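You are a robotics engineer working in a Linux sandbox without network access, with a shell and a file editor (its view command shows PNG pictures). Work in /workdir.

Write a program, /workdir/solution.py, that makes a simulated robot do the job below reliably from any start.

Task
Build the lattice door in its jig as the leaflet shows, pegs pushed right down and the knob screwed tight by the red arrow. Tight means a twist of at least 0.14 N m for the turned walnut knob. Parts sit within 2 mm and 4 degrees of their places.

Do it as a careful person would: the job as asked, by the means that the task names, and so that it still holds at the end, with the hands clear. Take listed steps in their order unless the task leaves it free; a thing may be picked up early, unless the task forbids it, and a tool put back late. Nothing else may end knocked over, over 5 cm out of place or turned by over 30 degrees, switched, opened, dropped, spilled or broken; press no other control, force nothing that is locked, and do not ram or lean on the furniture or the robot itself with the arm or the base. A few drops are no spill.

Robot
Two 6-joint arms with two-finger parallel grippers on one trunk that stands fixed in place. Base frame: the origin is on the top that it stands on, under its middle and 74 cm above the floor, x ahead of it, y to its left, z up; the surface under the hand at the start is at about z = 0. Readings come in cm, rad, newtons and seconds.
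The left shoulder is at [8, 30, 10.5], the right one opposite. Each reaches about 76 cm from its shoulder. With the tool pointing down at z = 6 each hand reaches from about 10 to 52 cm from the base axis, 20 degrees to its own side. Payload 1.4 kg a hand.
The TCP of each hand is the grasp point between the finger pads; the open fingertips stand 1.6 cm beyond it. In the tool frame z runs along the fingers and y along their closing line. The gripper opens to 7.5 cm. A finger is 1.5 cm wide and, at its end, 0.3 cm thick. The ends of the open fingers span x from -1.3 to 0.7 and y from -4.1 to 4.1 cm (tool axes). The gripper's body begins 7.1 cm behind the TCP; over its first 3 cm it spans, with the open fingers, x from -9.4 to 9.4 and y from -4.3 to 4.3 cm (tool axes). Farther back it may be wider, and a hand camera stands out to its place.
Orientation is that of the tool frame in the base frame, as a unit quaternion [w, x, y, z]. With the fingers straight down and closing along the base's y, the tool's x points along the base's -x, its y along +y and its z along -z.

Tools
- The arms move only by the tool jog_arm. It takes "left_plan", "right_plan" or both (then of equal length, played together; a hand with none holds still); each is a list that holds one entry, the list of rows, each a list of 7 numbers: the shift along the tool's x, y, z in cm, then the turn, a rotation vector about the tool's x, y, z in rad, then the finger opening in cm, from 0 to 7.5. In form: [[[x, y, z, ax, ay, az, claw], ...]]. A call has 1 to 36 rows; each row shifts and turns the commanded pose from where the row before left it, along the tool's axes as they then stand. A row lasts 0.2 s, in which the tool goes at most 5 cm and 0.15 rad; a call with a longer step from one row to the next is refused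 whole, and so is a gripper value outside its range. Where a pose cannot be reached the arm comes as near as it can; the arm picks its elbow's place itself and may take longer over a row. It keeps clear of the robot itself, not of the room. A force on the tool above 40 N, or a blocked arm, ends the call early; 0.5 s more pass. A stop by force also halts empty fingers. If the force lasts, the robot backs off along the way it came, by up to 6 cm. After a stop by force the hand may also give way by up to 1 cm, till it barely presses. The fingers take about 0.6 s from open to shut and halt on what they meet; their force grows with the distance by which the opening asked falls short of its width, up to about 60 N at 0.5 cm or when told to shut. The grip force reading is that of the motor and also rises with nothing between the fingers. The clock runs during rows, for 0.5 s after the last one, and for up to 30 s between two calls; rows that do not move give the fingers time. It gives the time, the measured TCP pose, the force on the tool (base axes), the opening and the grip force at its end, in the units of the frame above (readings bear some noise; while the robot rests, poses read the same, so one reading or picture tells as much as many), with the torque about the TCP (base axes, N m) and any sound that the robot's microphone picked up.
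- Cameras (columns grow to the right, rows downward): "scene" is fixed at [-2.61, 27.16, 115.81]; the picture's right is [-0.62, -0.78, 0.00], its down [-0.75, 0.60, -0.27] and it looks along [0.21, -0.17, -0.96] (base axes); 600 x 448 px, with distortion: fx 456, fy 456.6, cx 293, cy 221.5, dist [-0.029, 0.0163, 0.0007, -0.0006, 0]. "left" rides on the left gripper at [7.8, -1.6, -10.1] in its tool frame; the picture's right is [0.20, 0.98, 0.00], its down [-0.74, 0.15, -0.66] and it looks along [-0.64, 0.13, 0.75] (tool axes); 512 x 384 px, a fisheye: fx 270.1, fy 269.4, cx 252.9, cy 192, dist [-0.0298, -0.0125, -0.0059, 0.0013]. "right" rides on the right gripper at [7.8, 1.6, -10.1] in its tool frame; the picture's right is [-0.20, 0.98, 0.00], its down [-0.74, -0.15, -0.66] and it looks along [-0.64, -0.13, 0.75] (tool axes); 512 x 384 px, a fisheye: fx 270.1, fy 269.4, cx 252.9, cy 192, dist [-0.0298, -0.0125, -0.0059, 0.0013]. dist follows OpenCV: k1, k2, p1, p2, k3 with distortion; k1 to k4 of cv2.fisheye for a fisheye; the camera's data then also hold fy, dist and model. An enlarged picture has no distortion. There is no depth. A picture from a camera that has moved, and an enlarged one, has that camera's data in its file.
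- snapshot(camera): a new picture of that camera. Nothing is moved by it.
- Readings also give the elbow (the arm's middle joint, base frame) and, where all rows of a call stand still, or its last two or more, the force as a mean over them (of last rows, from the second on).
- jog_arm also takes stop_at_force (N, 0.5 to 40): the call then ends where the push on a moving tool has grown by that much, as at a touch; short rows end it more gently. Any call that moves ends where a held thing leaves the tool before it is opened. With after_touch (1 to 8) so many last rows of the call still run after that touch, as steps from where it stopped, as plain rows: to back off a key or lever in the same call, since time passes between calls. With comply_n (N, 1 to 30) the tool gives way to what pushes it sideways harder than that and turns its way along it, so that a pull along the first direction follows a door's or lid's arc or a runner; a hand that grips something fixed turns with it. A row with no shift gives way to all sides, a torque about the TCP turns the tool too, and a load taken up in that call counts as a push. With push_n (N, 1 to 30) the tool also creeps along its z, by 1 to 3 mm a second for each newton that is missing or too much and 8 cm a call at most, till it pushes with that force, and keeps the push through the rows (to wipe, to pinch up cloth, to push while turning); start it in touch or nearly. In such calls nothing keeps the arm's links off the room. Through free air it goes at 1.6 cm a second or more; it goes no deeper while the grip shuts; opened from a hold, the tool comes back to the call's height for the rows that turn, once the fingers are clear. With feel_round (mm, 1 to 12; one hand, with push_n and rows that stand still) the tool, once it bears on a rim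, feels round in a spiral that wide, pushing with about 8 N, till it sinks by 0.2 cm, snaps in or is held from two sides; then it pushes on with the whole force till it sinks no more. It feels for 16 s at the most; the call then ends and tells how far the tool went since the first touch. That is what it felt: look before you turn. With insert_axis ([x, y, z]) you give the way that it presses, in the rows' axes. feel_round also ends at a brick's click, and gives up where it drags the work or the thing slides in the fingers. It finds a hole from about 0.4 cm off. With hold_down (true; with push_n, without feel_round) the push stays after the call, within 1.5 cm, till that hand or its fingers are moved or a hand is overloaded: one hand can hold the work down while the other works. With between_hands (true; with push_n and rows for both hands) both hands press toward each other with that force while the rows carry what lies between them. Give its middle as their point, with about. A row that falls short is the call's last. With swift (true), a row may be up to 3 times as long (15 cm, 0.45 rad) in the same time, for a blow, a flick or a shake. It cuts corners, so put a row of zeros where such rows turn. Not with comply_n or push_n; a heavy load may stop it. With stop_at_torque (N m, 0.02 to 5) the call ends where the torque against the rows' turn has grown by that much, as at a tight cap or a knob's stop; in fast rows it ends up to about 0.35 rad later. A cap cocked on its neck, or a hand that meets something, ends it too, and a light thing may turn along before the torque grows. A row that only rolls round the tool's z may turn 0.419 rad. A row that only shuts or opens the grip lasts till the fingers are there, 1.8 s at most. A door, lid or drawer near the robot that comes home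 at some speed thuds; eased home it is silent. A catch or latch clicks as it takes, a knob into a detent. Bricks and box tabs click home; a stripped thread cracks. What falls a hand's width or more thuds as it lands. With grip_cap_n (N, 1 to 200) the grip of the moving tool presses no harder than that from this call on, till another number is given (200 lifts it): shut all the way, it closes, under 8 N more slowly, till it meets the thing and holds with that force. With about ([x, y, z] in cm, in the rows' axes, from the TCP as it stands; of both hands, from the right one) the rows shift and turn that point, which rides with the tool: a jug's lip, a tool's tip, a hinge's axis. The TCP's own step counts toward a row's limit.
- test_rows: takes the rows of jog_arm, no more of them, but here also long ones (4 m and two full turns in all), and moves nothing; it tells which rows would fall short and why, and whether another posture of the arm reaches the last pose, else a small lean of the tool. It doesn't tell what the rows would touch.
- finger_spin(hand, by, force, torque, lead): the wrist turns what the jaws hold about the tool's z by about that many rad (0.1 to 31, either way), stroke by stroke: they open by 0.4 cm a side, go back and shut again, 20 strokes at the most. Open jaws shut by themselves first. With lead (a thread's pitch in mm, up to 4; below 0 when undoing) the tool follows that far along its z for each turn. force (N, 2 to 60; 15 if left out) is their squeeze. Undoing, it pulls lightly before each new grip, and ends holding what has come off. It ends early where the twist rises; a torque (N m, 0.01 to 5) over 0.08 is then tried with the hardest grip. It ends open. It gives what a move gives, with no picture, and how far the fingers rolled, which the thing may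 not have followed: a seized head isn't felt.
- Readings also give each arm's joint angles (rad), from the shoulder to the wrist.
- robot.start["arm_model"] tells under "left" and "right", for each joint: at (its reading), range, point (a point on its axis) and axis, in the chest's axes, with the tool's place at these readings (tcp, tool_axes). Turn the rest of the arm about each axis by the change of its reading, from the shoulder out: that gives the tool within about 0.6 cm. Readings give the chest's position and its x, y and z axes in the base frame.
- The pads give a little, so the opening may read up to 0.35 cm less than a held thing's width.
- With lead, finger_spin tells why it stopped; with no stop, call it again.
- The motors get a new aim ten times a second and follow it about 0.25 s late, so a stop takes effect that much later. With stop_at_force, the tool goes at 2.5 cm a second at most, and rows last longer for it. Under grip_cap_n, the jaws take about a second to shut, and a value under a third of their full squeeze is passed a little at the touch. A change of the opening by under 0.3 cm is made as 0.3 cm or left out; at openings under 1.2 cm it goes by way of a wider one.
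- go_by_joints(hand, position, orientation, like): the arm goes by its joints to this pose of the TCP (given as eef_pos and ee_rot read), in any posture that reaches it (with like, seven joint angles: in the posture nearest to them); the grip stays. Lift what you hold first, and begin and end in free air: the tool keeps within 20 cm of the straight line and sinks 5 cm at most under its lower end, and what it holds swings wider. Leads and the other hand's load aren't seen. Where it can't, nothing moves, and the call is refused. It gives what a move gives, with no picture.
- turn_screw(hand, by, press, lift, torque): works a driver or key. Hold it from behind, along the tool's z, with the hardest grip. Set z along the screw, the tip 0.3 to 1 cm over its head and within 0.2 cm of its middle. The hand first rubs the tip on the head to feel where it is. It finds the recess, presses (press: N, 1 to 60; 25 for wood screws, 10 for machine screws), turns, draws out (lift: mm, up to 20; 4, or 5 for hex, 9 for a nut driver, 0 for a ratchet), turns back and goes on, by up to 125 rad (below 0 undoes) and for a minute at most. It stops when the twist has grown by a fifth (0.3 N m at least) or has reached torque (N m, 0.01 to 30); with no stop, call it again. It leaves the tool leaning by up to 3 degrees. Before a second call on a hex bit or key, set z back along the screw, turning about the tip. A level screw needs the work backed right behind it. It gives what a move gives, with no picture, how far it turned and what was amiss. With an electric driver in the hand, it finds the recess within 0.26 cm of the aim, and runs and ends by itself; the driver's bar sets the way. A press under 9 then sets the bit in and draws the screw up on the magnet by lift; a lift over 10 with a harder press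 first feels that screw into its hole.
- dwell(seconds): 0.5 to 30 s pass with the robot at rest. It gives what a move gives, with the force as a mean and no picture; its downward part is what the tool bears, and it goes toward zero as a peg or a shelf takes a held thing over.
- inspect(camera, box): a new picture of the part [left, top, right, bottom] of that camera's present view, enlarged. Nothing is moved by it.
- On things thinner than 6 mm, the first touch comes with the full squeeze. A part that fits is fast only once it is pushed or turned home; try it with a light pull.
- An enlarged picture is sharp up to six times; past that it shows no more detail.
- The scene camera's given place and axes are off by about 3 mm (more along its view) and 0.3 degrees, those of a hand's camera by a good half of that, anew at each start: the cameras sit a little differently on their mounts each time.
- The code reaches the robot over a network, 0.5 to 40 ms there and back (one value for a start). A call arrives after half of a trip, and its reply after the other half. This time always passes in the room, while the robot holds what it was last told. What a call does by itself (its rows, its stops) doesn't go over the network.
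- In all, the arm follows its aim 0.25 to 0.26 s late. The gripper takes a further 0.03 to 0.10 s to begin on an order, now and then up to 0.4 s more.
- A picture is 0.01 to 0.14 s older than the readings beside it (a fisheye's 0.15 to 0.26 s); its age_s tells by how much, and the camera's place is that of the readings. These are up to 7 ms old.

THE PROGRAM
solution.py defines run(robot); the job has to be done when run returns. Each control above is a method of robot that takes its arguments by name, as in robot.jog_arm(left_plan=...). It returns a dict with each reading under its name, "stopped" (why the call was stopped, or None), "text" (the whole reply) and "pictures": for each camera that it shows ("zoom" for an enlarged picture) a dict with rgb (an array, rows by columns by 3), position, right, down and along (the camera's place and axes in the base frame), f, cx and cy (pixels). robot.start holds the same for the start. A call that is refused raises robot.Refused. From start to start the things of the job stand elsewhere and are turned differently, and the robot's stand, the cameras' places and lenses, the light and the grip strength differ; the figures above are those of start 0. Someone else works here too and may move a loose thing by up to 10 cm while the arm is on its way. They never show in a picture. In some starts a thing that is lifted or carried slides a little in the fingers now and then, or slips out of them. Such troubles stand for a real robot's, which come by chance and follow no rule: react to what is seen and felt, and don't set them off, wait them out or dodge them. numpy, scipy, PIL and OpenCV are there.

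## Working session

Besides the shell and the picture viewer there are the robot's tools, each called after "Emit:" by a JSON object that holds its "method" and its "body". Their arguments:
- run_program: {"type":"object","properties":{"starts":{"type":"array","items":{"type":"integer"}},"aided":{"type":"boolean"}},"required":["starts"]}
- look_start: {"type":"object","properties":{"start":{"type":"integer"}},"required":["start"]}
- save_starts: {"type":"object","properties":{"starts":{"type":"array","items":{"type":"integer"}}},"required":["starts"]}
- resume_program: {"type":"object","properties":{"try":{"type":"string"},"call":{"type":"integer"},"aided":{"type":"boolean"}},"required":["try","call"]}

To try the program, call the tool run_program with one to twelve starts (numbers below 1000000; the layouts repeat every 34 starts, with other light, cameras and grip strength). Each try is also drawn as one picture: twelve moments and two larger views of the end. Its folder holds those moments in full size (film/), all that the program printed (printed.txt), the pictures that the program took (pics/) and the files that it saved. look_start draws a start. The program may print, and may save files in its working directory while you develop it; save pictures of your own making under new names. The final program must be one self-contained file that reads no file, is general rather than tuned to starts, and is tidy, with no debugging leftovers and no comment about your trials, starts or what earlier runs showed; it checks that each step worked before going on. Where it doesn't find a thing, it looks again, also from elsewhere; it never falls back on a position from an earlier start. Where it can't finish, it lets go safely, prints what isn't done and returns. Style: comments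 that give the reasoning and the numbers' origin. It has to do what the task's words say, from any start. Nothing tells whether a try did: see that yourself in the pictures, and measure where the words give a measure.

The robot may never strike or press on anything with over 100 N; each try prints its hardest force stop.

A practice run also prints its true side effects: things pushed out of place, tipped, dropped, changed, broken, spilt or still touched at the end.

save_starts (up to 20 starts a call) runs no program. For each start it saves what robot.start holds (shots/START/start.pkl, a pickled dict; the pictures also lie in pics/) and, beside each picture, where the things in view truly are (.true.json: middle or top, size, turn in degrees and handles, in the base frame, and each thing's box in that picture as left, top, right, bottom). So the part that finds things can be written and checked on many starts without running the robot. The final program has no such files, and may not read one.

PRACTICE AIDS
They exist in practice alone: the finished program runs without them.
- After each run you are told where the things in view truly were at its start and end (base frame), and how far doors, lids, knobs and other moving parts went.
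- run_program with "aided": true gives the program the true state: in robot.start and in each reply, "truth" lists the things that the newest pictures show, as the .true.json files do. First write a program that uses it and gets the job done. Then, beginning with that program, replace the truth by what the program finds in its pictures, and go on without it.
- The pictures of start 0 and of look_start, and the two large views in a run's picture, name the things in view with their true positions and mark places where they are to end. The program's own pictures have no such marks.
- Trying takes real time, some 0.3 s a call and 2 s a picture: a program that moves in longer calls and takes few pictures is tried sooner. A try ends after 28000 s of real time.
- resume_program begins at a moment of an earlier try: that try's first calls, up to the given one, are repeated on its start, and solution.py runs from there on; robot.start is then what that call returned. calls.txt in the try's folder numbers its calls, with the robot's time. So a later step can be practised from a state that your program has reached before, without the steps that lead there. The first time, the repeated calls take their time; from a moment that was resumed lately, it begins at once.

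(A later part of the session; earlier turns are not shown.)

```bash
cd /workdir; cat parts/20_vision.py parts/30_arm.py
```

```text
# ------------------------------------------------------------------------------------------------ vision

# Materials as log(R/G), log(G/B) with their scatter, and the range of log(G) about that of lit plywood.
# Adding 14 to the 8-bit values undoes the toe of the sRGB curve, so that shade leaves these ratios alone.
COLOURS = np.array([
    (-0.048, 0.028, 0.030, -1.40, -0.10),  # mat
    (0.040, 0.050, 0.040, -2.50, -0.80),  # black
    (-0.138, -0.057, 0.030, -0.70, 0.40),  # blue
    (0.163, 0.329, 0.040, -0.90, 0.35),  # plywood
    (0.273, 0.426, 0.045, -1.00, 0.30),  # beech
    (0.515, 0.415, 0.055, -1.40, -0.10),  # cherry
    (0.305, 0.230, 0.055, -2.00, -0.50),  # walnut
    (0.110, 0.205, 0.035, -0.60, 0.60),  # maple
    (0.028, 0.056, 0.030, -0.50, 0.80),  # white
    (0.220, 0.850, 0.120, -1.60, 0.50),  # brass
], np.float32)
# Side faces take on the colour of what lies beside them, so each material may partly pass for some others.
KIN = np.eye(OTHER + 1, dtype=np.float32)
KIN[MAPLE, [PLY, BEECH, WHITE]] = 0.35, 0.35, 0.5
KIN[WALNUT, [CHERRY, BLACK]] = 0.45, 0.25
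KIN[CHERRY, WALNUT] = 0.3


def chroma(rgb):
    return np.log(rgb + np.float32(14)) @ np.array([[1, 0, 0], [-1, 1, 1], [0, -1, 0]], np.float32)


class Palette:
    """Tells materials apart for one camera, whose cast and gain are taken from the jig's plywood and panel."""

    def __init__(self):
        self.offset, self.gain, self.doubt = np.array([0, 0, math.log(150)], np.float32), 1.0, 2.0

    def learn(self, plywood, panel):
        plywood, panel = chroma(plywood), chroma(panel)
        span = COLOURS[PLY, :2] - COLOURS[BLUE, :2]
        self.gain = float((plywood - panel)[:2] @ span / (span @ span))
        middle = (plywood + panel)[:2] / 2 - self.gain * (COLOURS[PLY, :2] + COLOURS[BLUE, :2]) / 2
        self.offset, self.doubt = np.array([*middle, plywood[2]], np.float32), 1.0

    def shares(self, rgb):
        """The likelihood of each material, along a new last axis."""
        c = (chroma(rgb) - self.offset)[..., None]
        hue = (c[..., 0, :] / self.gain - COLOURS[:, 0]) ** 2 + (c[..., 1, :] / self.gain - COLOURS[:, 1]) ** 2
        light = np.maximum(np.maximum(COLOURS[:, 3] - c[..., 2, :], c[..., 2, :] - COLOURS[:, 4]), 0)
        misfit = (hue / COLOURS[:, 2] ** 2 + (light / 0.12) ** 2) / self.doubt ** 2
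        weight = (1 + misfit / 8) ** -5
        weight = np.concatenate([weight, np.full_like(weight[..., :1], 0.002)], axis=-1)
        return weight / weight.sum(axis=-1, keepdims=True)


def shaded(eye, points, balls):
    """Which points lie behind one of these spheres as seen from an eye."""
    rays, hidden = points - eye, np.zeros(len(points), bool)
    lengths = np.linalg.norm(rays, axis=1)
    for ball, radius in zip(balls[:, :3] - eye, balls[:, 3]):
        ahead = np.clip(rays @ ball / lengths, 0, lengths)
        hidden |= (ball @ ball + ahead * (ahead - 2 * rays @ ball / lengths) < radius ** 2) & (ahead > 0)
    return hidden


class View:
    """A picture without distortion, the pose of its camera, and the bodies of the robot that block it."""

    def __init__(self, picture, camera, palette, blockers=()):
        self.rgb, self.f = picture["rgb"], picture["f"]
        self.centre = np.array([picture["cx"], picture["cy"]])
        self.camera, self.palette, self.blockers = camera, palette, list(blockers)
        self.size, self.balls = np.array(self.rgb.shape[1::-1]), np.zeros((0, 4))

    def project(self, points):
        local = apply(inv(self.camera), points)
        return self.centre + self.f * local[..., :2] / np.maximum(local[..., 2:], 0.1)

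    def inside(self, pixels, border=2):
        return np.all((pixels >= border) & (pixels <= self.size - 1 - border), axis=-1)

    def rays(self, pixels):
        flat = (np.asarray(pixels, float) - self.centre) / self.f
        return unit(flat @ self.camera[:3, :2].T + self.camera[:3, 2])

    def on_level(self, pixels, height):
        rays = self.rays(pixels)
        return self.camera[:3, 3] + rays * ((height - self.camera[2, 3]) / np.minimum(rays[..., 2:], -0.02))

    def hidden(self, points, bodies=()):
        """Which points are behind one of the bodies, each a (shape, pose, margin), or behind the robot."""
        hidden = shaded(self.camera[:3, 3], points, self.balls)
        for shape, where, margin in itertools.chain(bodies, self.blockers):
            back = inv(where)
            hidden |= shape.hides(apply(back, self.camera[:3, 3]), apply(back, points), margin)
        return hidden

    def colours(self, pixels, blur=0.0):
        image = cv2.GaussianBlur(self.rgb, (0, 0), blur) if blur else self.rgb
        grid = np.ascontiguousarray(pixels, np.float32)
        return cv2.remap(image.astype(np.float32), grid, None, cv2.INTER_LINEAR, borderMode=cv2.BORDER_REPLICATE)


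class Trace:
    """The edge samples of some bodies that show in one view, and how they slide across themselves in the
    picture when all the bodies move by a small twist in a given frame."""

    def __init__(self, view, bodies, frame, others):
        eye, found = view.camera[:3, 3], []
        for number, (shape, where) in enumerate(bodies):
            rows = shape.rows
            sight = unit(apply(inv(where), eye) - rows[:, :3])
            one, other = np.sum(rows[:, 6:9] * sight, axis=1), np.sum(rows[:, 9:12] * sight, axis=1)
            outline = ((one > 0) != (other > 0)) & ~shape.hollow
            # A crease beside a face that is seen almost edge-on merges with the outline next to it.
            crease = np.where(shape.hollow, np.sum(shape.hollow_face * sight, axis=1), np.minimum(one, other)) > 0.08
            shows = outline | (crease & ~shape.smooth)
            rows, axes = rows[shows], where[:3, :3].T
            found.append(np.column_stack([apply(where, rows[:, :3]), rows[:, 3:6] @ axes,
                                          (rows[:, 6:9] + rows[:, 9:12]) @ axes, rows[:, 12], outline[shows],
                                          np.full(len(rows), number), np.flatnonzero(shows)]))
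        found = np.vstack(found)
        found = found[view.inside(view.project(found[:, :3]), 3)]
        found = found[~view.hidden(found[:, :3], [(shape, where, -0.01) for shape, where in bodies] + list(others))]
        self.view, self.points, self.pixels = view, found[:, :3], view.project(found[:, :3])
        self.material, self.body, self.row = (found[:, k].astype(int) for k in (9, 11, 12))
        self.outline = found[:, 10] > 0
        along = (view.project(self.points + 0.01 * found[:, 3:6]) - self.pixels) * 100
        self.length = np.linalg.norm(along, axis=1)
        self.weight = np.minimum(self.length / 4, 1)  # samples less than 4 px apart tell the same thing
        self.along = unit(along)
        across = self.along[:, ::-1] * [1, -1]
        local = apply(inv(view.camera), self.points)
        push = np.column_stack([across, -np.sum(across * local[:, :2], axis=1) / local[:, 2]]) * view.f / local[:, 2:]
        push = push @ view.camera[:3, :3].T
        outward = np.where(np.sum(push * found[:, 6:9], axis=1) < 0, -1.0, 1.0)[:, None]
        self.across, push = across * outward, push * outward @ frame[:3, :3]
        self.slide = np.hstack([push, np.cross(apply(inv(frame), self.points), push)])

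    def read(self, stride, reach):
        """Along each sample's normal, from -reach to reach strides: the size of the colour step, and a
        response from 0 to 1 that tells how much the place looks like this edge of this material."""
        steps = np.arange(-reach - 2, reach + 3) * stride
        sideways = self.along * np.clip(self.length / 4, 0.5, 1.5 * stride)[:, None]
        grid = self.pixels[:, None] + steps[:, None] * self.across[:, None]
        grid = np.vstack([grid - sideways[:, None], grid, grid + sideways[:, None]])
        colour = self.view.colours(grid, 0.5 * stride if stride > 1 else 0).reshape(3, -1, len(steps), 3).mean(axis=0)
        own = (self.view.palette.shares(colour) @ KIN[self.material, :, None])[..., 0]
        within, beyond = own[:, :-4], own[:, 4:]
        self.step = np.linalg.norm(colour[:, 3:-1] - colour[:, 1:-3], axis=2)
        contrast = self.step / (colour[:, 2:-2].mean(axis=2) + 30)
        edge = contrast ** 2 / (contrast ** 2 + 0.12 ** 2)
        crest = self.step / (cv2.dilate(self.step, np.ones((1, 3))) + 1e-6)
        edge *= crest ** 2
        fits = np.where(self.outline[:, None], within * (1 - 0.5 * beyond), 0.8 * np.sqrt(within * beyond))
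        fits[self.material == OTHER] = 0.7
        self.response = edge * (0.15 + 0.85 * fits)


class Fit:
    """The result of match: the motion found, its covariance, and how well the edges then agree."""

    def __init__(self, motion, covariance=None, score=0.0, support=0.0, traces=()):
        self.motion, self.covariance, self.score, self.support, self.traces = motion, covariance, score, support, traces
        self.sound = score > 0.16 + 4 / (support + 1)  # few samples agree by chance more easily


def search(slide, response, weight, mean, covariance, rng):
    """The twist that puts the most samples on edges: a cross-entropy search, then a sweep along each main
    axis, since the few samples that fix a long part along its length count little in the search."""
    count, width = response.shape
    start = np.arange(count) * width
    root = np.linalg.cholesky(covariance)
    slide, weighted = (slide @ root).astype(np.float32), (response * weight[:, None]).astype(np.float32)
    centre = np.linalg.solve(root, mean)

    def merit(tries, table):
        index = np.clip(tries.astype(np.float32) @ slide.T + width / 2, 0, width - 1).astype(np.int32)
        return table.ravel()[index + start].sum(axis=1) - 0.15 * np.sum((tries - centre) ** 2, axis=1)

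    best, spread = np.zeros(6), np.eye(6)
    for blur in (1.6, 1.3, 1.0, 0.8):
        table = cv2.GaussianBlur(weighted, (9, 1), blur) * blur
        tries = np.vstack([np.zeros(6), best, best + rng.standard_normal((300, 6)) @ spread.T])
        elite = tries[np.argsort(-merit(tries, table))[:20]]
        best = elite[0]
        spread = np.linalg.cholesky((elite - best).T @ (elite - best) / len(elite) + 1e-4 * np.eye(6))
    for axis in np.tile(np.linalg.eigh(slide.T @ slide)[1].T[::-1], (2, 1)):
        tries = best + np.linspace(-1, 1, 41)[:, None] ** 3 * 3 * axis
        best = tries[np.argmax(merit(tries, table))]
    return root @ best


def polish(traces, reach, mean, covariance, start):
    """Robust least squares on the nearest edge crests, found to a fraction of a pixel. Blur makes dark things
    look slimmer and bright ones stouter, so a seventh unknown lets the whole outline swell."""
    slide, step, response, weight, outline = (np.concatenate([getattr(t, name) for t in traces])
                                              for name in ("slide", "step", "response", "weight", "outline"))
    left, here, right = step[:, :-2], step[:, 1:-1], step[:, 2:]
    crests = np.arange(1 - reach, reach) + 0.5 * (left - right) / np.minimum(left - 2 * here + right, -1e-6)
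    strength = np.where((here >= left) & (here > right), response[:, 1:-1], 0)
    slide, mean, found = np.column_stack([slide, outline]), np.append(mean, 0), np.append(start, 0)
    prior, each = block_diag(np.linalg.inv(covariance), 1 / 0.3 ** 2), np.arange(len(slide))
    for width in (1.5, 1.2, 0.9, 0.7, 0.6, 0.6):
        pull = strength * np.exp(-0.5 * ((crests - (slide @ found)[:, None]) / width) ** 2)
        nearest = pull.argmax(axis=1)
        # A good crest is true to 0.4 px; twice that allows for errors that do not average out along an edge.
        trust = weight * pull[each, nearest] / 0.8 ** 2
        information = slide.T @ (trust[:, None] * slide) + prior
        found = np.linalg.solve(information, slide.T @ (trust * crests[each, nearest]) + prior @ mean)
    agreed = (strength * np.exp(-0.5 * (crests - (slide @ found)[:, None]) ** 2)).max(axis=1)
    for trace, share in zip(traces, np.split(agreed, np.cumsum([len(t.weight) for t in traces])[:-1])):
        trace.agreed = share
    for trace, b in zip(traces, np.split(crests[each, nearest] - slide @ found, np.cumsum([len(t.weight) for t in traces])[:-1])): trace.miss, trace.swell = b, found[6]  #DBG
    return found[:6], np.linalg.inv(information)[:6, :6], float(agreed @ weight), float(weight.sum())


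def match(views, bodies, frame, doubt, others=()):
    """Find the common motion of the bodies, each a (shape, pose), that lays their edges on those in the
    views. doubt holds the standard deviations (or the covariance) of that motion's twist in the given frame."""
    prior = np.diag(np.square(doubt)) if np.ndim(doubt) == 1 else doubt
    rng, total, window, result = np.random.default_rng(0), np.eye(4), prior, Fit(np.eye(4))
    settled = 0
    for _ in range(7):
        motion = frame @ total @ inv(frame)
        moved = [(shape, motion @ where) for shape, where in bodies]
        traces = [t for t in (Trace(view, moved, frame @ total, others) for view in views) if len(t.weight)]
        if sum(len(t.weight) for t in traces) < 6:
            return Fit(np.eye(4))
        slide = np.vstack([t.slide for t in traces])
        scatter = np.percentile(np.sqrt(np.sum(slide @ window * slide, axis=1)), 85)
        stride, mean = max(1.0, scatter / 5), -untwist(total)
        reach = 4 if settled else int(np.clip(3 * scatter / stride + 2, 5, 15))
        for trace in traces:
            trace.read(stride, reach)
        six = np.zeros(6)
        if not settled:
            six = search(slide / stride, np.vstack([t.response for t in traces]),
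                         np.concatenate([t.weight for t in traces]), mean if window is prior else six, window, rng)
        if stride > 1:
            # What is left to search is about a stride across the edges, and no more than before along them.
            left = np.linalg.inv(slide.T @ slide / len(slide) / (0.9 * stride) ** 2 + np.linalg.inv(window))
            total, window = total @ twist(six), (left + left.T) / 2
            continue
        six, covariance, agreed, weight = polish(traces, reach, mean, prior, six)
        total = total @ twist(six)
        result = Fit(frame @ total @ inv(frame), covariance, agreed / weight, weight, traces)
        settled += 1
        if np.abs(slide @ six).max() < 1.0 or settled > 2:
            break
        window = 0.01 * window if scatter > 0.5 else window
    return result


# ---------------------------------------------------------------------------------------------- the arms

# Joint ranges and link lengths are those of robot.start["arm_model"], for an arm that stands straight up.
LOW = np.array([-2.58, -1.536, 0.035, -1.536, -1.536, -2.059])
HIGH = np.array([2.58, 2.059, 3.054, 1.536, 1.536, 2.059])
UPPER_ARM, FOREARM, FOREARM_BEND, WRIST = 26.4, math.hypot(6, 24.5), math.atan2(6, 24.5), 7.4
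HAND = np.array([4.4, 0, 16.63])
FOLDED = np.array([0, -0.5, 2.05, 1.4, 0, 0])  # the hand drawn in, 16 cm above the bench
< truncated lines 259-284 >
...PER_ARM + FOREARM * cosine)
    elbow = bend + FOREARM_BEND
    return np.array([turn, shoulder, elbow, pitch - shoulder - elbow, math.asin(min(1, max(-1, s * cx - c * cy))),
                     math.atan2(c * ay - s * ax, c * by - s * bx)])


def slack(q):
    """How far joint angles are from the ends of their ranges, or the elbow from stretched (0.1 for each cm)."""
    if q is None:
        return -1.0
    return min((q - LOW).min(), (HIGH - q).min(), 5.16 * (math.cos(0.08) - math.cos((q[2] - FOREARM_BEND) / 2)))


# Sections of a finger from its tip up: z, back x, front x, and its inner and outer y from the pad's plane.
FINGER = np.array([(1.6, -0.39, 0.7, 0, 0.29), (-1.0, -3.16, 0.66, 0.064, 0.77),
                   (-3.5, -5.8, 0.75, 0.15, 1.8), (-5.3, -9.6, 0.8, 0.3, 2.7), (-7.0, -9.6, 0.8, 0.3, 2.7)])


def finger_shape(side, pieces, spacing):
    return Shape([Block([(x, side * y, z) for z, *xs, inner, outer in FINGER[k:k + 2] for x in xs
                         for y in (inner, outer)], BLACK) for k in range(pieces)], spacing=spacing)


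def finger_spheres():
    spheres = []
    for z in (1.45, 1.05, 0.55, -0.05, -0.8, -1.7, -2.8, -4.2, -6.0):
        back, front, inner, outer = (np.interp(-z, -FINGER[:, 0], FINGER[:, k]) for k in range(1, 5))
        r = (outer - inner) / 2
        count = math.ceil((front - back) / max(0.45, 1.8 * r))
        spheres += [(x, inner + r, z, r) for x in np.linspace(back + r, front - r, count)]
    return np.array(spheres)


FINGER_SPHERES = finger_spheres()
FINGER_TIPS = {side: finger_shape(side, 1, 0.2) for side in (1, -1)}
FINGERS = {side: finger_shape(side, 4, 50) for side in (1, -1)}
# The plate that carries the fingers, the motor behind it, and the camera on its stick, all with some room.
PALM_SPHERES = np.array([(x, y, -7.5, 1.7) for x in np.linspace(-8.5, -0.4, 5) for y in np.linspace(-3.2, 3.2, 4)]
                        + [(-4.4, 0, z, 3.7) for z in (-10.5, -13.5, -16.5)] + [(-8.5, 0, -9.8, 2)]
                        + [(x, 0, -11.5, 1.7) for x in (0, 2, 4, 6)] + [(8.5, y, -10.8, 2.1) for y in (-1.7, 1.7)])
PALM = Shape([box((-9.8, 0.9), (-4.5, 4.5), (-8.7, -6.2), BLACK), box((-7.6, -1.2), (-3.2, 3.2), (-22, -8.7), BLACK)],
             spacing=50)


def link_spheres(places, axes):
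    """Spheres along the upper arm, the forearm, which starts 6 cm above the elbow, and the wrist with its motor."""
    _, shoulder, elbow, wrist, hand, _ = places
    knee = elbow + 6 * unit(rot((FOREARM_BEND - math.pi / 2) * axes[1]) @ (wrist - elbow))
    centres = [np.linspace(shoulder, elbow, 6)[3:], np.linspace(knee, wrist, 7), hand, hand - 5.5 * axes[4]]
    return np.column_stack([np.vstack(centres), [5.5, 5.5, 6] + [5] * 7 + [4.5, 4.2]])


# What makes the true pose differ from the readings, with standard deviations: offsets of the six joints,
# their sag under the hand's weight, their backlash, a shift of the base, a twist of the tool on its wrist,
# and a last twist for what all these miss, which holds only nearby. The sag is always downward.
ERRORS = np.array([0.04, 0.012, 0.015, 0.035, 0.03, 0.04] + [0.005] * 6 + [0.0008] * 6 + [2, 2, 0.7]
                  + [0.1] * 3 + [0.003] * 3 + [0.09] * 3 + [0.004] * 3)
LAG = np.array([0.5, 0.5, 0.8, 0.02, 0.02, 0.02])  # the most by which friction keeps the tool from its aim
SAG = np.array([0] * 7 + [-0.004, -0.004, -0.005, -0.003] + [0] * 22)


class Trouble(Exception):
    """A step did not work out; the job looks again and tries anew."""


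def reading_pose(reply, name):
    return pose(reply[name + "_eef_pos"], Rotation.from_quat(np.roll(reply[name + "_ee_rot"], -1)).as_matrix())


def camera_pose(picture):
    axes = np.column_stack([picture["right"], picture["down"], picture["along"]])
    return pose(picture["position"], Rotation.from_matrix(axes).as_matrix())


def carried(where, spheres):
    return np.column_stack([apply(where, spheres[:, :3]), spheres[:, 3]])


def hand_spheres(opening):
    finger = FINGER_SPHERES + [0, opening / 2, 0, 0]
    return np.vstack([finger, finger * [1, -1, 1, 1], PALM_SPHERES])


class Arm:
    """One arm: what it was told, what it reads, and a Kalman filter's belief of where it truly is.
    While it holds a part, load is the part's kind and hold its pose in the tool's frame."""

    def __init__(self, robot, name):
        self.robot, self.name, self.side = robot, name, 1 if name == "left" else -1
        self.base = np.array([6, 30 * self.side, 10.5])
        self.errors, self.covariance = SAG.copy(), np.diag(ERRORS ** 2)
        self.read = self.aim = reading_pose(robot.start, name)
        self.q, self.flank, self.lag = inverse(self.base, self.read), np.zeros(6), np.zeros(6)
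        self.opening = self.width = robot.start[name + "_width"]
        self.lens = robot.start["pictures"][name]
        self.mount = self.given_mount = inv(self.read) @ camera_pose(self.lens)
        self.palette, self.reply = Palette(), robot.start
        self.load = self.hold = None

    # ---- where the arm truly is

    def model(self, q):
        """The tool's true pose at these readings, and how its twist depends on the errors."""
        tool, places, axes = forward(self.base, q)
        levers = np.cross(axes, apply(tool, (-4, 0, -9)) - places)[:, 2] / [30, 30, 30, 10, 10, 10]
        bends = np.hstack([np.eye(6), np.diag(levers), np.diag(self.flank)])
        joints, base, fixed, local = np.split(self.errors, [18, 21, 27])
        tool, places, axes = forward(self.base + base, q + bends @ joints)
        tool = tool @ twist(fixed + local)
        back = np.kron(np.eye(2), tool[:3, :3].T)
        moves = back @ np.hstack([np.cross(axes, tool[:3, 3] - places), axes]).T
        return tool, np.hstack([moves @ bends, back[:, :3], np.eye(6), np.eye(6)])

    @property
    def tool(self):
        return self.model(self.q)[0]

    @property
    def foot(self):
        return self.base + self.errors[18:21]

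    def reach(self, goal, spare=0.06):
        """Roughly the readings for a true pose, if the joints have that much to spare there; else None."""
        q = inverse(self.foot, goal)
        return None if q is None or slack(q - self.errors[:6]) < spare else q - self.errors[:6]

    def aim_for(self, goal):
        """The reading at which the tool is truly at the goal."""
        q = self.reach(goal, 0.01)
        for _ in range(2):
            if slack(q) < 0:
                raise Trouble(f"the {self.name} hand cannot reach its goal")
            aim = forward(self.base, q)[0] @ inv(self.model(q)[0]) @ goal
            q = inverse(self.base, aim)
        return aim

    def note(self, read):
        """Take in a new reading; the local error fades with the way that the tool has gone."""
        distance, angle = gap(read, self.read)
        keep = np.ones(len(ERRORS))
        keep[-6:] = math.exp(-(distance + 20 * angle) / 12)
        self.errors = self.errors * keep
        self.covariance = self.covariance * np.outer(keep, keep) + np.diag(ERRORS ** 2 * (1 - keep ** 2))
        q = inverse(self.base, read)
        if q is not None:
            self.flank = np.clip(self.flank + (q - self.q) / 0.003, -1, 1)
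            self.q = q
        self.read = read

    def locate(self, views, bodies, others=(), unsure=0):
        """Correct the belief from views, all taken here, of bodies whose places are known, or known but for
        the covariance unsure (in the tool's frame). The fit's motion is what is left for the bodies."""
        tool, slope = self.model(self.q)
        prior = slope @ self.covariance @ slope.T + unsure
        fit = match(views, bodies, tool, 2 * prior + np.diag([0.05] * 3 + [0.002] * 3) ** 2, others)
        if not fit.sound:
            return None
        noise = fit.covariance + np.diag([0.003] * 3 + [0.0002] * 3) ** 2
        gain = self.covariance @ slope.T @ np.linalg.inv(prior + noise)
        self.errors = self.errors + gain @ untwist(inv(tool) @ inv(fit.motion) @ tool)
        self.covariance = self.covariance - gain @ slope @ self.covariance
        self.covariance = (self.covariance + self.covariance.T) / 2
        fit.motion = self.tool @ inv(tool) @ fit.motion
        for view in views:
            view.camera, view.blockers = self.tool @ self.mount, self.bodies()
        return fit

    def spheres(self, q, opening=None, loaded=True):
        """Spheres that fill the arm and its load at these readings."""
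        tool, places, axes = forward(self.foot, q + self.errors[:6])
        spheres = [carried(tool, hand_spheres(self.width if opening is None else opening)), link_spheres(places, axes)]
        if loaded and self.load:
            spheres.append(carried(tool @ self.hold, self.load.spheres))
        return np.vstack(spheres)

    def trunk(self, q):
        """Spheres along the base and the upper arm, as they block the arm's own view."""
        places = forward(self.foot, q + self.errors[:6])[1]
        centres = np.vstack([self.foot - np.outer((8.5, 5.5, 2.5), Z), np.linspace(places[1], places[2], 8)])
        return np.column_stack([centres, [4.2] * 3 + [5, 5] + [4.4] * 5 + [6]])

    def bodies(self):
        """The hand as it blocks a view."""
        tool = self.tool
        return [(FINGERS[side], tool @ pose(side * self.width / 2 * Y), 0.12) for side in (1, -1)] + [(PALM, tool, 0.5)]

    # ---- moving

    def took(self, reply):
        """Take in a call's reply. Where the call ended early, the robot's aim is where it now stands."""
        self.reply, self.width = reply, reply[self.name + "_width"]
        self.note(reading_pose(reply, self.name))
        if reply["stopped"]:
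            log("  STOP", self.name, reply["stopped"][:200])  #DBG
            self.aim = self.read
        return reply

    def play(self, aims=(), opening=None, rest=1, **options):
        """Send one row for each aim, and then rows that stand still."""
        self.opening = float(np.clip(self.opening if opening is None else opening, 0, 7.5))
        aims = list(aims)
        aims += [aims[-1] if aims else self.aim] * rest
        for first in range(0, len(aims), 36):
            some = aims[first:first + 36]
            rows = [untwist(inv(a) @ b).tolist() + [self.opening] for a, b in zip([self.aim] + some, some)]
            reply = self.robot.jog_arm(**{self.name + "_plan": [rows]}, **options)
            self.aim = some[-1]
            if self.took(reply)["stopped"]:
                raise Trouble(f"the {self.name} arm was stopped: {reply['stopped']}")
        if self.load and self.width < 0.15:
            raise Trouble(f"the {self.load.name} has slipped out")

    def move(self, goal, step=1.0):
        """Take the tool to a true pose along a straight line, a step (cm) in each row."""
        self.play(line(self.aim, self.aim_for(goal), step))

    def rise(self, by, up=Z):
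        """Draw the tool out; at the end of its reach, nearer to the base as well."""
        goal, inward = shifted(self.tool, by * up), unit((self.foot - self.tool[:3, 3]) * [1, 1, 0])
        ways = (shifted(goal, k * inward) for k in sorted(np.arange(-6, 6.1, 0.5), key=abs))
        self.move(next((way for way in ways if self.reach(way, 0.03) is not None), goal))

    def glide(self, goals):
        """Go through true poses, a row for each, with the aim ahead of the tool by the lag of the joints."""
        aims = [pose(aim[:3, 3] + self.lag[:3], rot(self.lag[3:]) @ aim[:3, :3]) for aim in map(self.aim_for, goals)]
        self.play(line(self.aim, aims[0], 0.6) + aims[1:])

    def steer(self, goal, gain=0.6):
        """Go to a true pose nearby, and learn a share of the lag. The joints stick and slip by a millimetre, so
        to make up for all of each miss would only scatter the tool more."""
        self.glide([goal])
        lag = np.append(self.aim[:3, 3] - self.read[:3, 3], rotvec(self.aim[:3, :3] @ self.read[:3, :3].T))
        self.lag += gain * (np.clip(lag, -LAG, LAG) - self.lag)

    def settle(self, goal, within, tries):
        for _ in range(tries):
            if np.abs(untwist(inv(self.tool) @ goal) * [1, 1, 1, 8, 8, 8]).max() > within:
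                self.steer(goal)

    def swing(self, postures):
        """Go through these joint angles at up to 4 cm or 0.135 rad in a row, easing in and out."""
        fine = np.vstack([np.linspace(a, b, 12)[:-1] for a, b in zip(postures, postures[1:])] + [postures[-1]])
        tools = [forward(self.base, q)[0] for q in fine]
        steps = [np.max(np.divide(gap(a, b), (4, 0.135))) for a, b in zip(tools, tools[1:])]
        way = np.cumsum([0] + steps) + 1e-9 * np.arange(len(fine))
        speeds = np.minimum(1, 0.35 * np.arange(1, math.ceil(way[-1]) + 3))
        marks = np.cumsum(speeds * speeds[::-1])
        marks *= way[-1] / marks[-1]
        self.lag = np.zeros(6)
        self.play(forward(self.base, [np.interp(mark, way, q) for q in fine.T])[0] for mark in marks)

    # ---- seeing

    def look(self, points=None):
        """An enlarged picture that takes in these points, as far as the lens allows, or else a wide one."""
        flat = np.array([[-0.95, -1.55], [0.95, 0.35]])
        if points is not None:
            local = apply(inv(self.tool @ self.mount), points)
            flat = np.clip(local[:, :2] / np.maximum(local[:, 2:], 1), [-1.1, -1.7], [1.1, 0.6])
        middle = np.maximum((flat.min(axis=0) + flat.max(axis=0)) / 2, -0.82)
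        half = max(np.abs(flat - middle).max(), 0.14)
        # The enlargement is a square about the box, so a flat box gives its middle and its width.
        ends = middle + [[-half, 0], [half, 0]]
        radius = np.linalg.norm(ends, axis=1, keepdims=True)
        bent = np.polyval([*self.lens["dist"][::-1], 1], np.arctan(radius) ** 2) * np.arctan(radius)
        pixels = ends / (radius + 1e-9) * bent * self.lens["f"] + [self.lens["cx"], self.lens["cy"]]
        height, width = self.lens["rgb"].shape[:2]
        (left, right), row = np.clip(pixels[:, 0], 0, width), float(np.clip(pixels[:, 1].mean(), 0, height - 2))
        picture = self.robot.inspect(camera=self.name, box=[float(left), row, float(right), row + 2])["pictures"]["zoom"]
        self.note(camera_pose(picture) @ inv(self.given_mount))
        return View(picture, self.tool @ self.mount, self.palette, self.bodies())

    def find_mount(self):
        """Learn how the camera sits on the hand from the outlines of the open fingertips."""
        view = self.look(apply(self.tool, [(0, side * 5.2, z) for side in (1, -1) for z in (-1, 2)]))
        tool, view.blockers = self.tool, []
        tips = [(FINGER_TIPS[side], tool @ pose(side * self.width / 2 * Y)) for side in (1, -1)]
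        fit = match([view], tips, tool, [0.2] * 3 + [0.003] * 3)
        dump("mount", view, fit)  #DBG
        if fit.score > 0.12:
            self.mount = inv(tool) @ inv(fit.motion) @ tool @ self.mount
        log(self.name, "mount %.2f" % fit.score, deg(untwist(self.mount @ inv(self.given_mount))))  #DBG
        return fit.score > 0.12
```

```bash
cd /workdir; cat parts/40_bench.py parts/60_handling.py parts/70_plan.py
```

```text
# --------------------------------------------------------------------------------------------- the bench

# The bench's top about the jig, which is screwed to its middle. Walls stand behind its far and left edges.
BENCH_X, BENCH_Y = (-37, 39), (-59, 59)


class Thing:
    """A part that has been seen."""

    def __init__(self, kind, where):
        self.kind, self.pose, self.failures = kind, where, 0

    @property
    def place(self):
        return self.pose[:3, 3]

    def boxes(self):
        stud = [(self.pose @ pose(1.2 * Z), (0.3, 0.3, 0.4))] if self.kind is STUDDED else []
        return [(self.pose, self.kind.half)] + stud


def block_boxes(shape, where):
    return [(where @ pose((b.corners.max(axis=0) + b.corners.min(axis=0)) / 2), np.ptp(b.corners, axis=0) / 2)
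            for b in shape.blocks]


class Room:
    """Boxes, each a (pose, half sizes), and spheres that an arm has to keep off."""

    def __init__(self, boxes, spheres=np.zeros((0, 4))):
        self.back = np.array([inv(where)[:3] for where, _ in boxes], np.float32)
        self.halves, self.spheres = np.array([half for _, half in boxes], np.float32)[..., None], spheres

    def clearance(self, spheres):
        local = np.abs(self.back[..., :3] @ spheres[:, :3].T.astype(np.float32) + self.back[..., 3:]) - self.halves
        distance = np.sqrt(np.sum(np.maximum(local, 0) ** 2, axis=1)) + np.minimum(local.max(axis=1), 0)
        least = (distance - spheres[:, 3]).min()
        if len(self.spheres):
            least = min(least, (cdist(self.spheres[:, :3], spheres[:, :3]) - self.spheres[:, 3:] - spheres[:, 3]).min())
        return float(least)

    def heights(self, points):
        """The height of the boxes' tops over these points, each box taken as if it were level."""
        heights = np.zeros(len(points))
        for back, half in zip(self.back, self.halves[..., 0]):
            middle, up = -back[:, :3].T @ back[:, 3], np.abs(back[:, 2])
            near = np.flatnonzero(np.abs(points[:, :2] - middle[:2]).max(axis=1) < np.linalg.norm(half))
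            local = (points[near, :2] - middle[:2]) @ back[:, :2].T
            near = near[np.all((np.abs(local) <= half) | (up > 0.7), axis=1)]
            heights[near] = np.maximum(heights[near], middle[2] + up @ half)
        return heights


class Bench:
    """What is known to stand where, and the ways of the arms among it."""

    def __init__(self, robot):
        self.arms = [Arm(robot, "right"), Arm(robot, "left")]
        self.jig = self.tray = self.leaflet = None
        self.loose, self.placed = [], {}
        self.hints, self.surveys = [], 0  # places that need another look, and how often all was looked over

    def other(self, arm):
        return self.arms[arm is self.arms[0]]

    def fixtures(self, combs=True):
        """The boxes of all that a loose part may rest on."""
        boxes = [(pose(-5 * Z), (300, 300, 5))]
        if self.jig is not None:
            boxes += block_boxes(JIG, self.jig)
        if self.tray is not None:
            boxes += block_boxes(TRAY, self.tray)[:None if combs else 2]
        return boxes + [b for thing in self.placed.values() for b in thing.boxes()]

    def bodies(self, margin):
        """What is fixed or built in, as it blocks a view."""
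        shapes = [(JIG, self.jig)] + [(thing.kind.shape, thing.pose) for thing in self.placed.values()]
        return [(shape, where, margin) for shape, where in shapes + [(TRAY, self.tray)] if where is not None]

    def room(self, arm, without=None, parked=False):
        """All that this arm has to keep off, but for one thing; the other arm as it stands, or once parked."""
        boxes = self.fixtures() + [b for thing in self.loose if thing is not without for b in thing.boxes()]
        feet = [a.foot * [1, 1, 0] for a in self.arms]
        for foot in feet:
            boxes += [(pose(foot), (5, 5, 16)), (pose(foot), (4, 10.5, 0.7))]
        boxes.append((pose(np.mean(feet, axis=0) - [8, 1, 0]), (6.5, 6.5, 60)))  # the pole between the arms
        if self.jig is None:
            boxes += [(pose(100 * X), (50, 300, 35)), (pose(89 * Y), (300, 50, 300))]  # keep near the middle
        else:
            boxes += [(self.jig @ pose((BENCH_X[1] + 52) * X), (50, 300, 300)),
                      (self.jig @ pose((BENCH_Y[1] + 51.5) * Y), (300, 50, 300))]
            # Till the leaflet is found, it may be anywhere behind the jig.
            boxes.append(self.leaflet or (self.jig @ pose((37, 5, 0)), (20, 40, 35)))
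        other = self.other(arm)
        return Room(boxes, other.spheres(self.home(other) if parked else other.q) + [0, 0, 0, 0.5])

    def route(self, arm, end, room):
        """Postures from here to the end between which the way is free: straight, lifted, or drawn in."""
        start = inverse(arm.base, arm.aim)
        needed = min(1.2, *(room.clearance(arm.spheres(q)) - 0.3 for q in (start, end)))

        def free(a, b):
            count = math.ceil(np.abs(b - a) @ [45, 45, 35, 20, 20, 12] / 2.5) + 1
            return all(room.clearance(arm.spheres(q)) > needed for q in np.linspace(a, b, count))

        def lifted(q, by):
            return q - by * np.eye(6)[1]

        def folded(q):
            return np.array([q[0], *FOLDED[1:5], q[5]])

        ways = [[]] + [[lifted((start + end) / 2, by)] for by in (0.1, 0.25)]
        ways += [[lifted(start, by), lifted(end, by)] for by in (0.12, 0.3)]
        ways += [[folded(start)], [folded(end)], [folded(start), folded(end)]]
        ways += [[lifted(start, 0.2), folded(start), folded(end), lifted(end, 0.2)]]
        for way in ways:
            postures = [start, *way, end]
            if all(map(free, postures, postures[1:])):
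                return postures
        raise Trouble(f"no free way for the {arm.name} arm")

    def travel(self, arm, goal):
        """Take the tool through free air to a true pose, with the other arm out of the way."""
        self.park(self.other(arm))
        arm.swing(self.route(arm, inverse(arm.base, arm.aim_for(goal)), self.room(arm)))

    def home(self, arm):
        """Folded, and turned outward if the jig lies on this arm's side, where there is room for that."""
        outward = self.jig is not None and arm.side * self.jig[1, 3] > 0
        return FOLDED + outward * arm.side * 0.8 * np.eye(6)[0]

    def park(self, arm):
        if np.abs(arm.q - self.home(arm)).max() > 0.1:
            arm.swing(self.route(arm, self.home(arm), self.room(arm)))

    def vantages(self, arm, points, distance, side=Z):
        """Poses of the tool, with their postures, in which the camera has some points about that far off.
        Views from near the given side that have all points clear of the hand and the arm come first."""
        found, points = [], np.reshape(points, (-1, 3))
        for yaw, lean, cant, row in itertools.product(np.arange(12) * math.pi / 6, np.arange(-0.4, 0.81, 0.2),
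                                                      (-0.5, -0.25, 0, 0.25, 0.5), (-0.65, -0.35)):
            sight = arm.mount[:3, :3] @ unit(np.array([0, row, 1]))
            axes = rot(yaw * Z) @ DOWN @ rot(-lean * Y) @ rot(cant * X)
            tool = pose(points.mean(axis=0) - axes @ (arm.mount[:3, 3] + distance * sight), axes)
            q = arm.reach(tool, 0.1) if tool[2, 3] > 7 else None
            if q is not None:
                local = apply(inv(tool @ arm.mount), points)
                beyond = np.maximum(np.abs(local[:, :2] / local[:, 2:] - (0, -0.8)) - (0.85, 0.6), 0).max()
                cost = 2 * math.acos(min(1.0, -side @ axes @ sight)) + 0.6 * row + 0.12 * np.abs(q - arm.q).sum() + 3 * beyond
                if np.linalg.norm(points - arm.foot, axis=1).min() < 25:
                    cost += 4 * shaded(apply(tool, arm.mount[:3, 3]), points, arm.trunk(q)).mean()
                found.append((cost, tool, q))
        return [entry[1:] for entry in sorted(found, key=lambda entry: entry[0])]

    def go_to_one(self, arm, choices):
        """Go to the first of these vantages that is free."""
        self.park(self.other(arm))
        room = self.room(arm)
        for tool, q in choices:
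            if room.clearance(arm.spheres(q)) > 2:
                try:
                    postures = self.route(arm, inverse(arm.base, arm.aim_for(tool)), room)
                except Trouble:
                    continue
                arm.swing(postures)
                return True
        return False

    def view(self, arm, points=None):
        """A picture in which the arms count as blocking."""
        view, other = arm.look(points), self.other(arm)
        balls = other.spheres(other.q, loaded=False)
        view.balls = np.vstack([balls[balls[:, 3] > 1.5] + [0, 0, 0, 0.5], other.trunk(other.q), arm.trunk(arm.q)])
        keep_view(arm, view)  #DBG
        return view


# ------------------------------------------------------------------------------- taking and putting down

HOVER = 4.0  # height over a grip from which a hand takes its last look and comes down
SPARES = (2.0, 1.0)  # by how much the fingers open wider than a part: amply, or else narrowly


def stance(arm, room, kind, where, grip, spare):
    """The tool's pose in which this arm has that grip on a part at this pose, with room to open; or None."""
    tools, options = where @ kind.twins @ grip.tool, []
    for tool in tools[tools[:, 2, 2] < -0.58]:
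        q = arm.reach(tool, 0.12)
        if q is not None and arm.reach(shifted(tool, HOVER * Z), 0.1) is not None:
            options.append((0.2 * abs(q[5]) - min(slack(q), 0.5), tool, q))
    for _, tool, q in sorted(options, key=lambda option: option[0]):
        if all(room.clearance(arm.spheres(q, grip.width + share * spare, False)) > -0.05 for share in (1.3, 0.6, 0)):
            return tool
    return None


def close_ups(bench, arm, kind, where):
    """A view of the part as far as it lies ahead of the fingers, and for a long part a nearer one too."""
    points = carried(inv(arm.tool) @ where, kind.spheres)[:, :3]
    views = []
    for far in (30, 5)[:1 + (kind.half[0] > 5)]:
        ahead = points[(points[:, 0] > min(-2.5, points[:, 0].max() - 3)) & (points[:, 0] < max(far, points[:, 0].min() + 4))]
        views.append(bench.view(arm, np.vstack([apply(arm.tool, ahead + 2 * way) for way in (X, Y, -X, -Y)])))
    return views


def sight(bench, arm, thing, doubt):
    """Fit a loose part anew. It still rests on the same ground, so it tells the hand's height too."""
    views = close_ups(bench, arm, thing.kind, thing.pose)
    before = arm.tool  #DBG
    fit = arm.locate(views, [(thing.kind.shape, thing.pose)], bench.bodies(-0.25), looseness(arm, thing, doubt))
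    dump("sight", views[0], fit)  #DBG
    if fit is None:
        raise Trouble(f"the {thing.kind.name} is not where it was")
    log("  sight %.2f %d" % (fit.score, fit.support), deg(untwist(inv(thing.pose) @ fit.motion @ thing.pose)), "arm", (arm.tool - before)[:3, 3])  #DBG
    thing.pose = fit.motion @ thing.pose


def squared(kind, hold):
    """A hold as the shut pads leave it: the part midway between them, and square to them."""
    axes = hold[:3, :3]
    if kind.round:
        now, then = axes[:, 2], unit(axes[:, 2] * [1, 0, 1])
    else:
        now = axes[:, np.abs(axes[1]).argmax()]
        then = np.sign(now[1]) * Y
    square = pose(1.1 * Z, rot(np.cross(now, then))) @ pose(-1.1 * Z) @ hold
    return shifted(square, -square[1, 3] * Y)


def measure_hold(bench, arm, views=None, doubt=1.0):
    """Fit the held part. It may have slid or tipped between the pads, but hardly in any other way."""
    kind, tool = arm.load, arm.tool
    views = views or close_ups(bench, arm, kind, tool @ arm.hold)
    fit = match(views, [(kind.shape, tool @ arm.hold)], tool @ pose(1.1 * Z),
                np.multiply([0.12, 0.04, 0.1, 0.012, 0.012 if kind.round else 0.04, 0.012], doubt))
    for view in views: dump("hold", view, fit)  #DBG
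    hold = inv(tool) @ fit.motion @ tool @ arm.hold
    log("  hold %.2f %d" % (fit.score, fit.support), deg(untwist(pose(-1.1 * Z) @ hold @ inv(arm.hold) @ pose(1.1 * Z))), "sd", fit.covariance is not None and deg(np.sqrt(np.diag(fit.covariance))))  #DBG
    if not fit.sound:
        return False
    arm.hold = hold
    return True


def close_on(bench, arm, thing, grip, grasp, up=Z):
    """From the hover, come down on a part till the tool has the pose grasp in the part's frame, and shut."""
    sight(bench, arm, thing, 0.4)
    arm.steer(shifted(thing.pose @ grasp, 1.7 * up))
    sight(bench, arm, thing, 0.1)
    for height in (0.6, 0):
        arm.steer(shifted(thing.pose @ grasp, height * up))
    if gap(arm.tool, thing.pose @ grasp)[0] > 0.5:
        raise Trouble(f"the fingers met something beside the {thing.kind.name}")
    arm.settle(thing.pose @ grasp, 0.08, 3)
    log("  grasp miss", deg(untwist(inv(thing.pose @ grasp) @ arm.tool)), "sag", (arm.aim - arm.read)[:3, 3], arm.reply[arm.name + "_wrist_force"])  #DBG
    hold = squared(thing.kind, inv(arm.tool) @ thing.pose)
    arm.play(opening=0, rest=2)
    log("  width", arm.width, grip.width, arm.reply[arm.name + "_finger_force"])  #DBG
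    # The pads give, so the opening reads a little under the part's width.
    if not max(0.15, grip.width - 0.4) < arm.width < grip.width + 0.1:
        arm.play(opening=grip.width + SPARES[-1], rest=2)
        raise Trouble(f"the fingers did not get the {thing.kind.name} squarely")
    arm.load, arm.hold = thing.kind, hold


def take(bench, arm, thing, grip, spare):
    """Pick a loose part up, and learn how it sits in the fingers. If that fails, its place needs a look."""
    tool = stance(arm, bench.room(arm, thing, parked=True), thing.kind, thing.pose, grip, spare)
    arm.opening = grip.width + spare
    bench.travel(arm, shifted(tool, HOVER * Z))
    bench.loose.remove(thing)
    bench.hints.append(thing.place)
    close_on(bench, arm, thing, grip, inv(thing.pose) @ tool)
    arm.rise(HOVER + 0.5)
    if not (measure_hold(bench, arm) or measure_hold(bench, arm, doubt=3) or thing.kind is PEG):
        raise Trouble(f"the {thing.kind.name} is not to be seen in the fingers")
    bench.hints.pop()


def let_go(arm, spare=1.0, up=Z):
    """Open the fingers and draw them out. Returns the part as it was left."""
    thing = Thing(arm.load, arm.tool @ arm.hold)
    arm.load = arm.hold = None
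    arm.play(opening=arm.width + spare + 0.1, rest=2)
    arm.rise(HOVER + 0.5, up)
    return thing


# ------------------------------------------------------------------------------------------------ planning

# One carry: an arm takes the part with a grip, opening by a spare, and leaves it at a target (None: its slot).
Carry = collections.namedtuple("Carry", "cost arm grip spare target")


def slot_pose(bench, slot):
    """Where a part has to go so as to meet the earlier parts as they lie: a least-squares shift and turn."""
    rows, values = list(np.diag([0.05, 0.05, 0.5])), [0, 0, 0]
    for guide, x, y, axes in slot.guides:
        point = np.array([x, y, BOARD + 1.2])
        moved = apply(inv(bench.jig) @ bench.placed[guide].pose @ inv(guide.pose), point) - point
        lever = np.cross(Z, point - slot.pose[:3, 3])
        for k in map("xy".index, axes):
            rows.append([k == 0, k == 1, lever[k]])
            values.append(moved[k])
    x, y, turn = np.linalg.lstsq(np.array(rows, float), values, rcond=None)[0]
    return bench.jig @ pose(slot.pose[:3, 3] + (x, y, 0), rot(turn * Z) @ slot.pose[:3, :3])


def ways_to_take(bench, thing):
    """All the grips that either arm can have on a loose part, the best first."""
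    found = []
    for arm in bench.arms:
        room = bench.room(arm, thing, parked=True)
        for grip in thing.kind.grips:
            spare = next((s for s in SPARES if stance(arm, room, thing.kind, thing.pose, grip, s) is not None), None)
            if spare:
                found.append(Carry(grip.cost + (spare != SPARES[0]), arm, grip, spare, None))
    return sorted(found, key=lambda carry: carry.cost)


def ways_to_fit(bench, slot):
    """All the grips with which either arm can put a part in its slot, the best first."""
    found, where = [], slot_pose(bench, slot)
    for arm in bench.arms:
        room = bench.room(arm, parked=True)
        found += [Carry(grip.cost, arm, grip, SPARES[-1], None) for grip in slot.kind.grips
                  if stance(arm, room, slot.kind, where, grip, SPARES[-1]) is not None]
    return sorted(found, key=lambda carry: carry.cost)


def free_places(bench, thing, arms):
    """Upright poses on the bare mat with 2.5 cm free all round, those nearest to both arms first."""
    kind, room = thing.kind, bench.room(arms[0], thing, parked=True)
    room.halves[0] = 0  # the mat itself is no obstacle
    spots = bench_map(bench, 3).points * [1, 1, 0]
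    away = np.max([np.abs(np.linalg.norm(spots - arm.foot * [1, 1, 0], axis=1) - 33) for arm in arms], axis=0)
    for spot in spots[np.argsort(away + 0.02 * np.linalg.norm(spots - thing.place, axis=1))[:np.sum(away < 17)]]:
        for yaw in np.arange(1 if kind.round else 16 // min(len(kind.twins), 2)) * math.pi / 8:
            where = pose(spot + kind.half[2] * Z, rot(yaw * Z))
            spheres = carried(where, kind.spheres) + [0, 0, 0, 2.5]
            on_bench = np.all(np.abs(apply(inv(bench.jig), spheres[:, :3])[:, :2]) < np.array([27, BENCH_Y[1] - 6]))
            if on_bench and room.clearance(spheres) > 0:
                yield where


def by_way_of_mat(bench, thing, takes, fits):
    """A carry to a free place from which the part can be taken with one of the best grips for its slot."""
    kind, rooms = thing.kind, {arm: bench.room(arm, thing, parked=True) for arm in bench.arms}
    options = []
    for first, second in itertools.product(bench.arms, repeat=2):
        firsts, seconds = [c for c in takes if c.arm is first], [c for c in fits if c.arm is second][:3]
        firsts = [c for c in firsts if (kind.twins @ c.grip.tool)[:, 2, 2].min() < -0.58][:5]
        for where in itertools.islice(free_places(bench, thing, (first, second)), 150 if firsts and seconds else 0):
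            one, other = (next((c for c in carries if stance(c.arm, rooms[c.arm], kind, where, c.grip, SPARES[0]) is not None),
                               None) for carries in (firsts, seconds))
            if one and other:
                options.append(one._replace(cost=1.5 + 0.3 * one.cost + other.cost, target=where))
                break
    return options


def plan(bench, thing, slot):
    """The next carry that brings a part on its way to its slot, or None."""
    takes, fits = ways_to_take(bench, thing), ways_to_fit(bench, slot)
    fitting = {(carry.arm, id(carry.grip)) for carry in fits}
    options = [carry for carry in takes if (carry.arm, id(carry.grip)) in fitting][:1]
    if fits and (not options or options[0].cost > fits[0].cost + 1.5):
        options += by_way_of_mat(bench, thing, takes, fits)
    return min(options, key=lambda carry: carry.cost, default=None)
```

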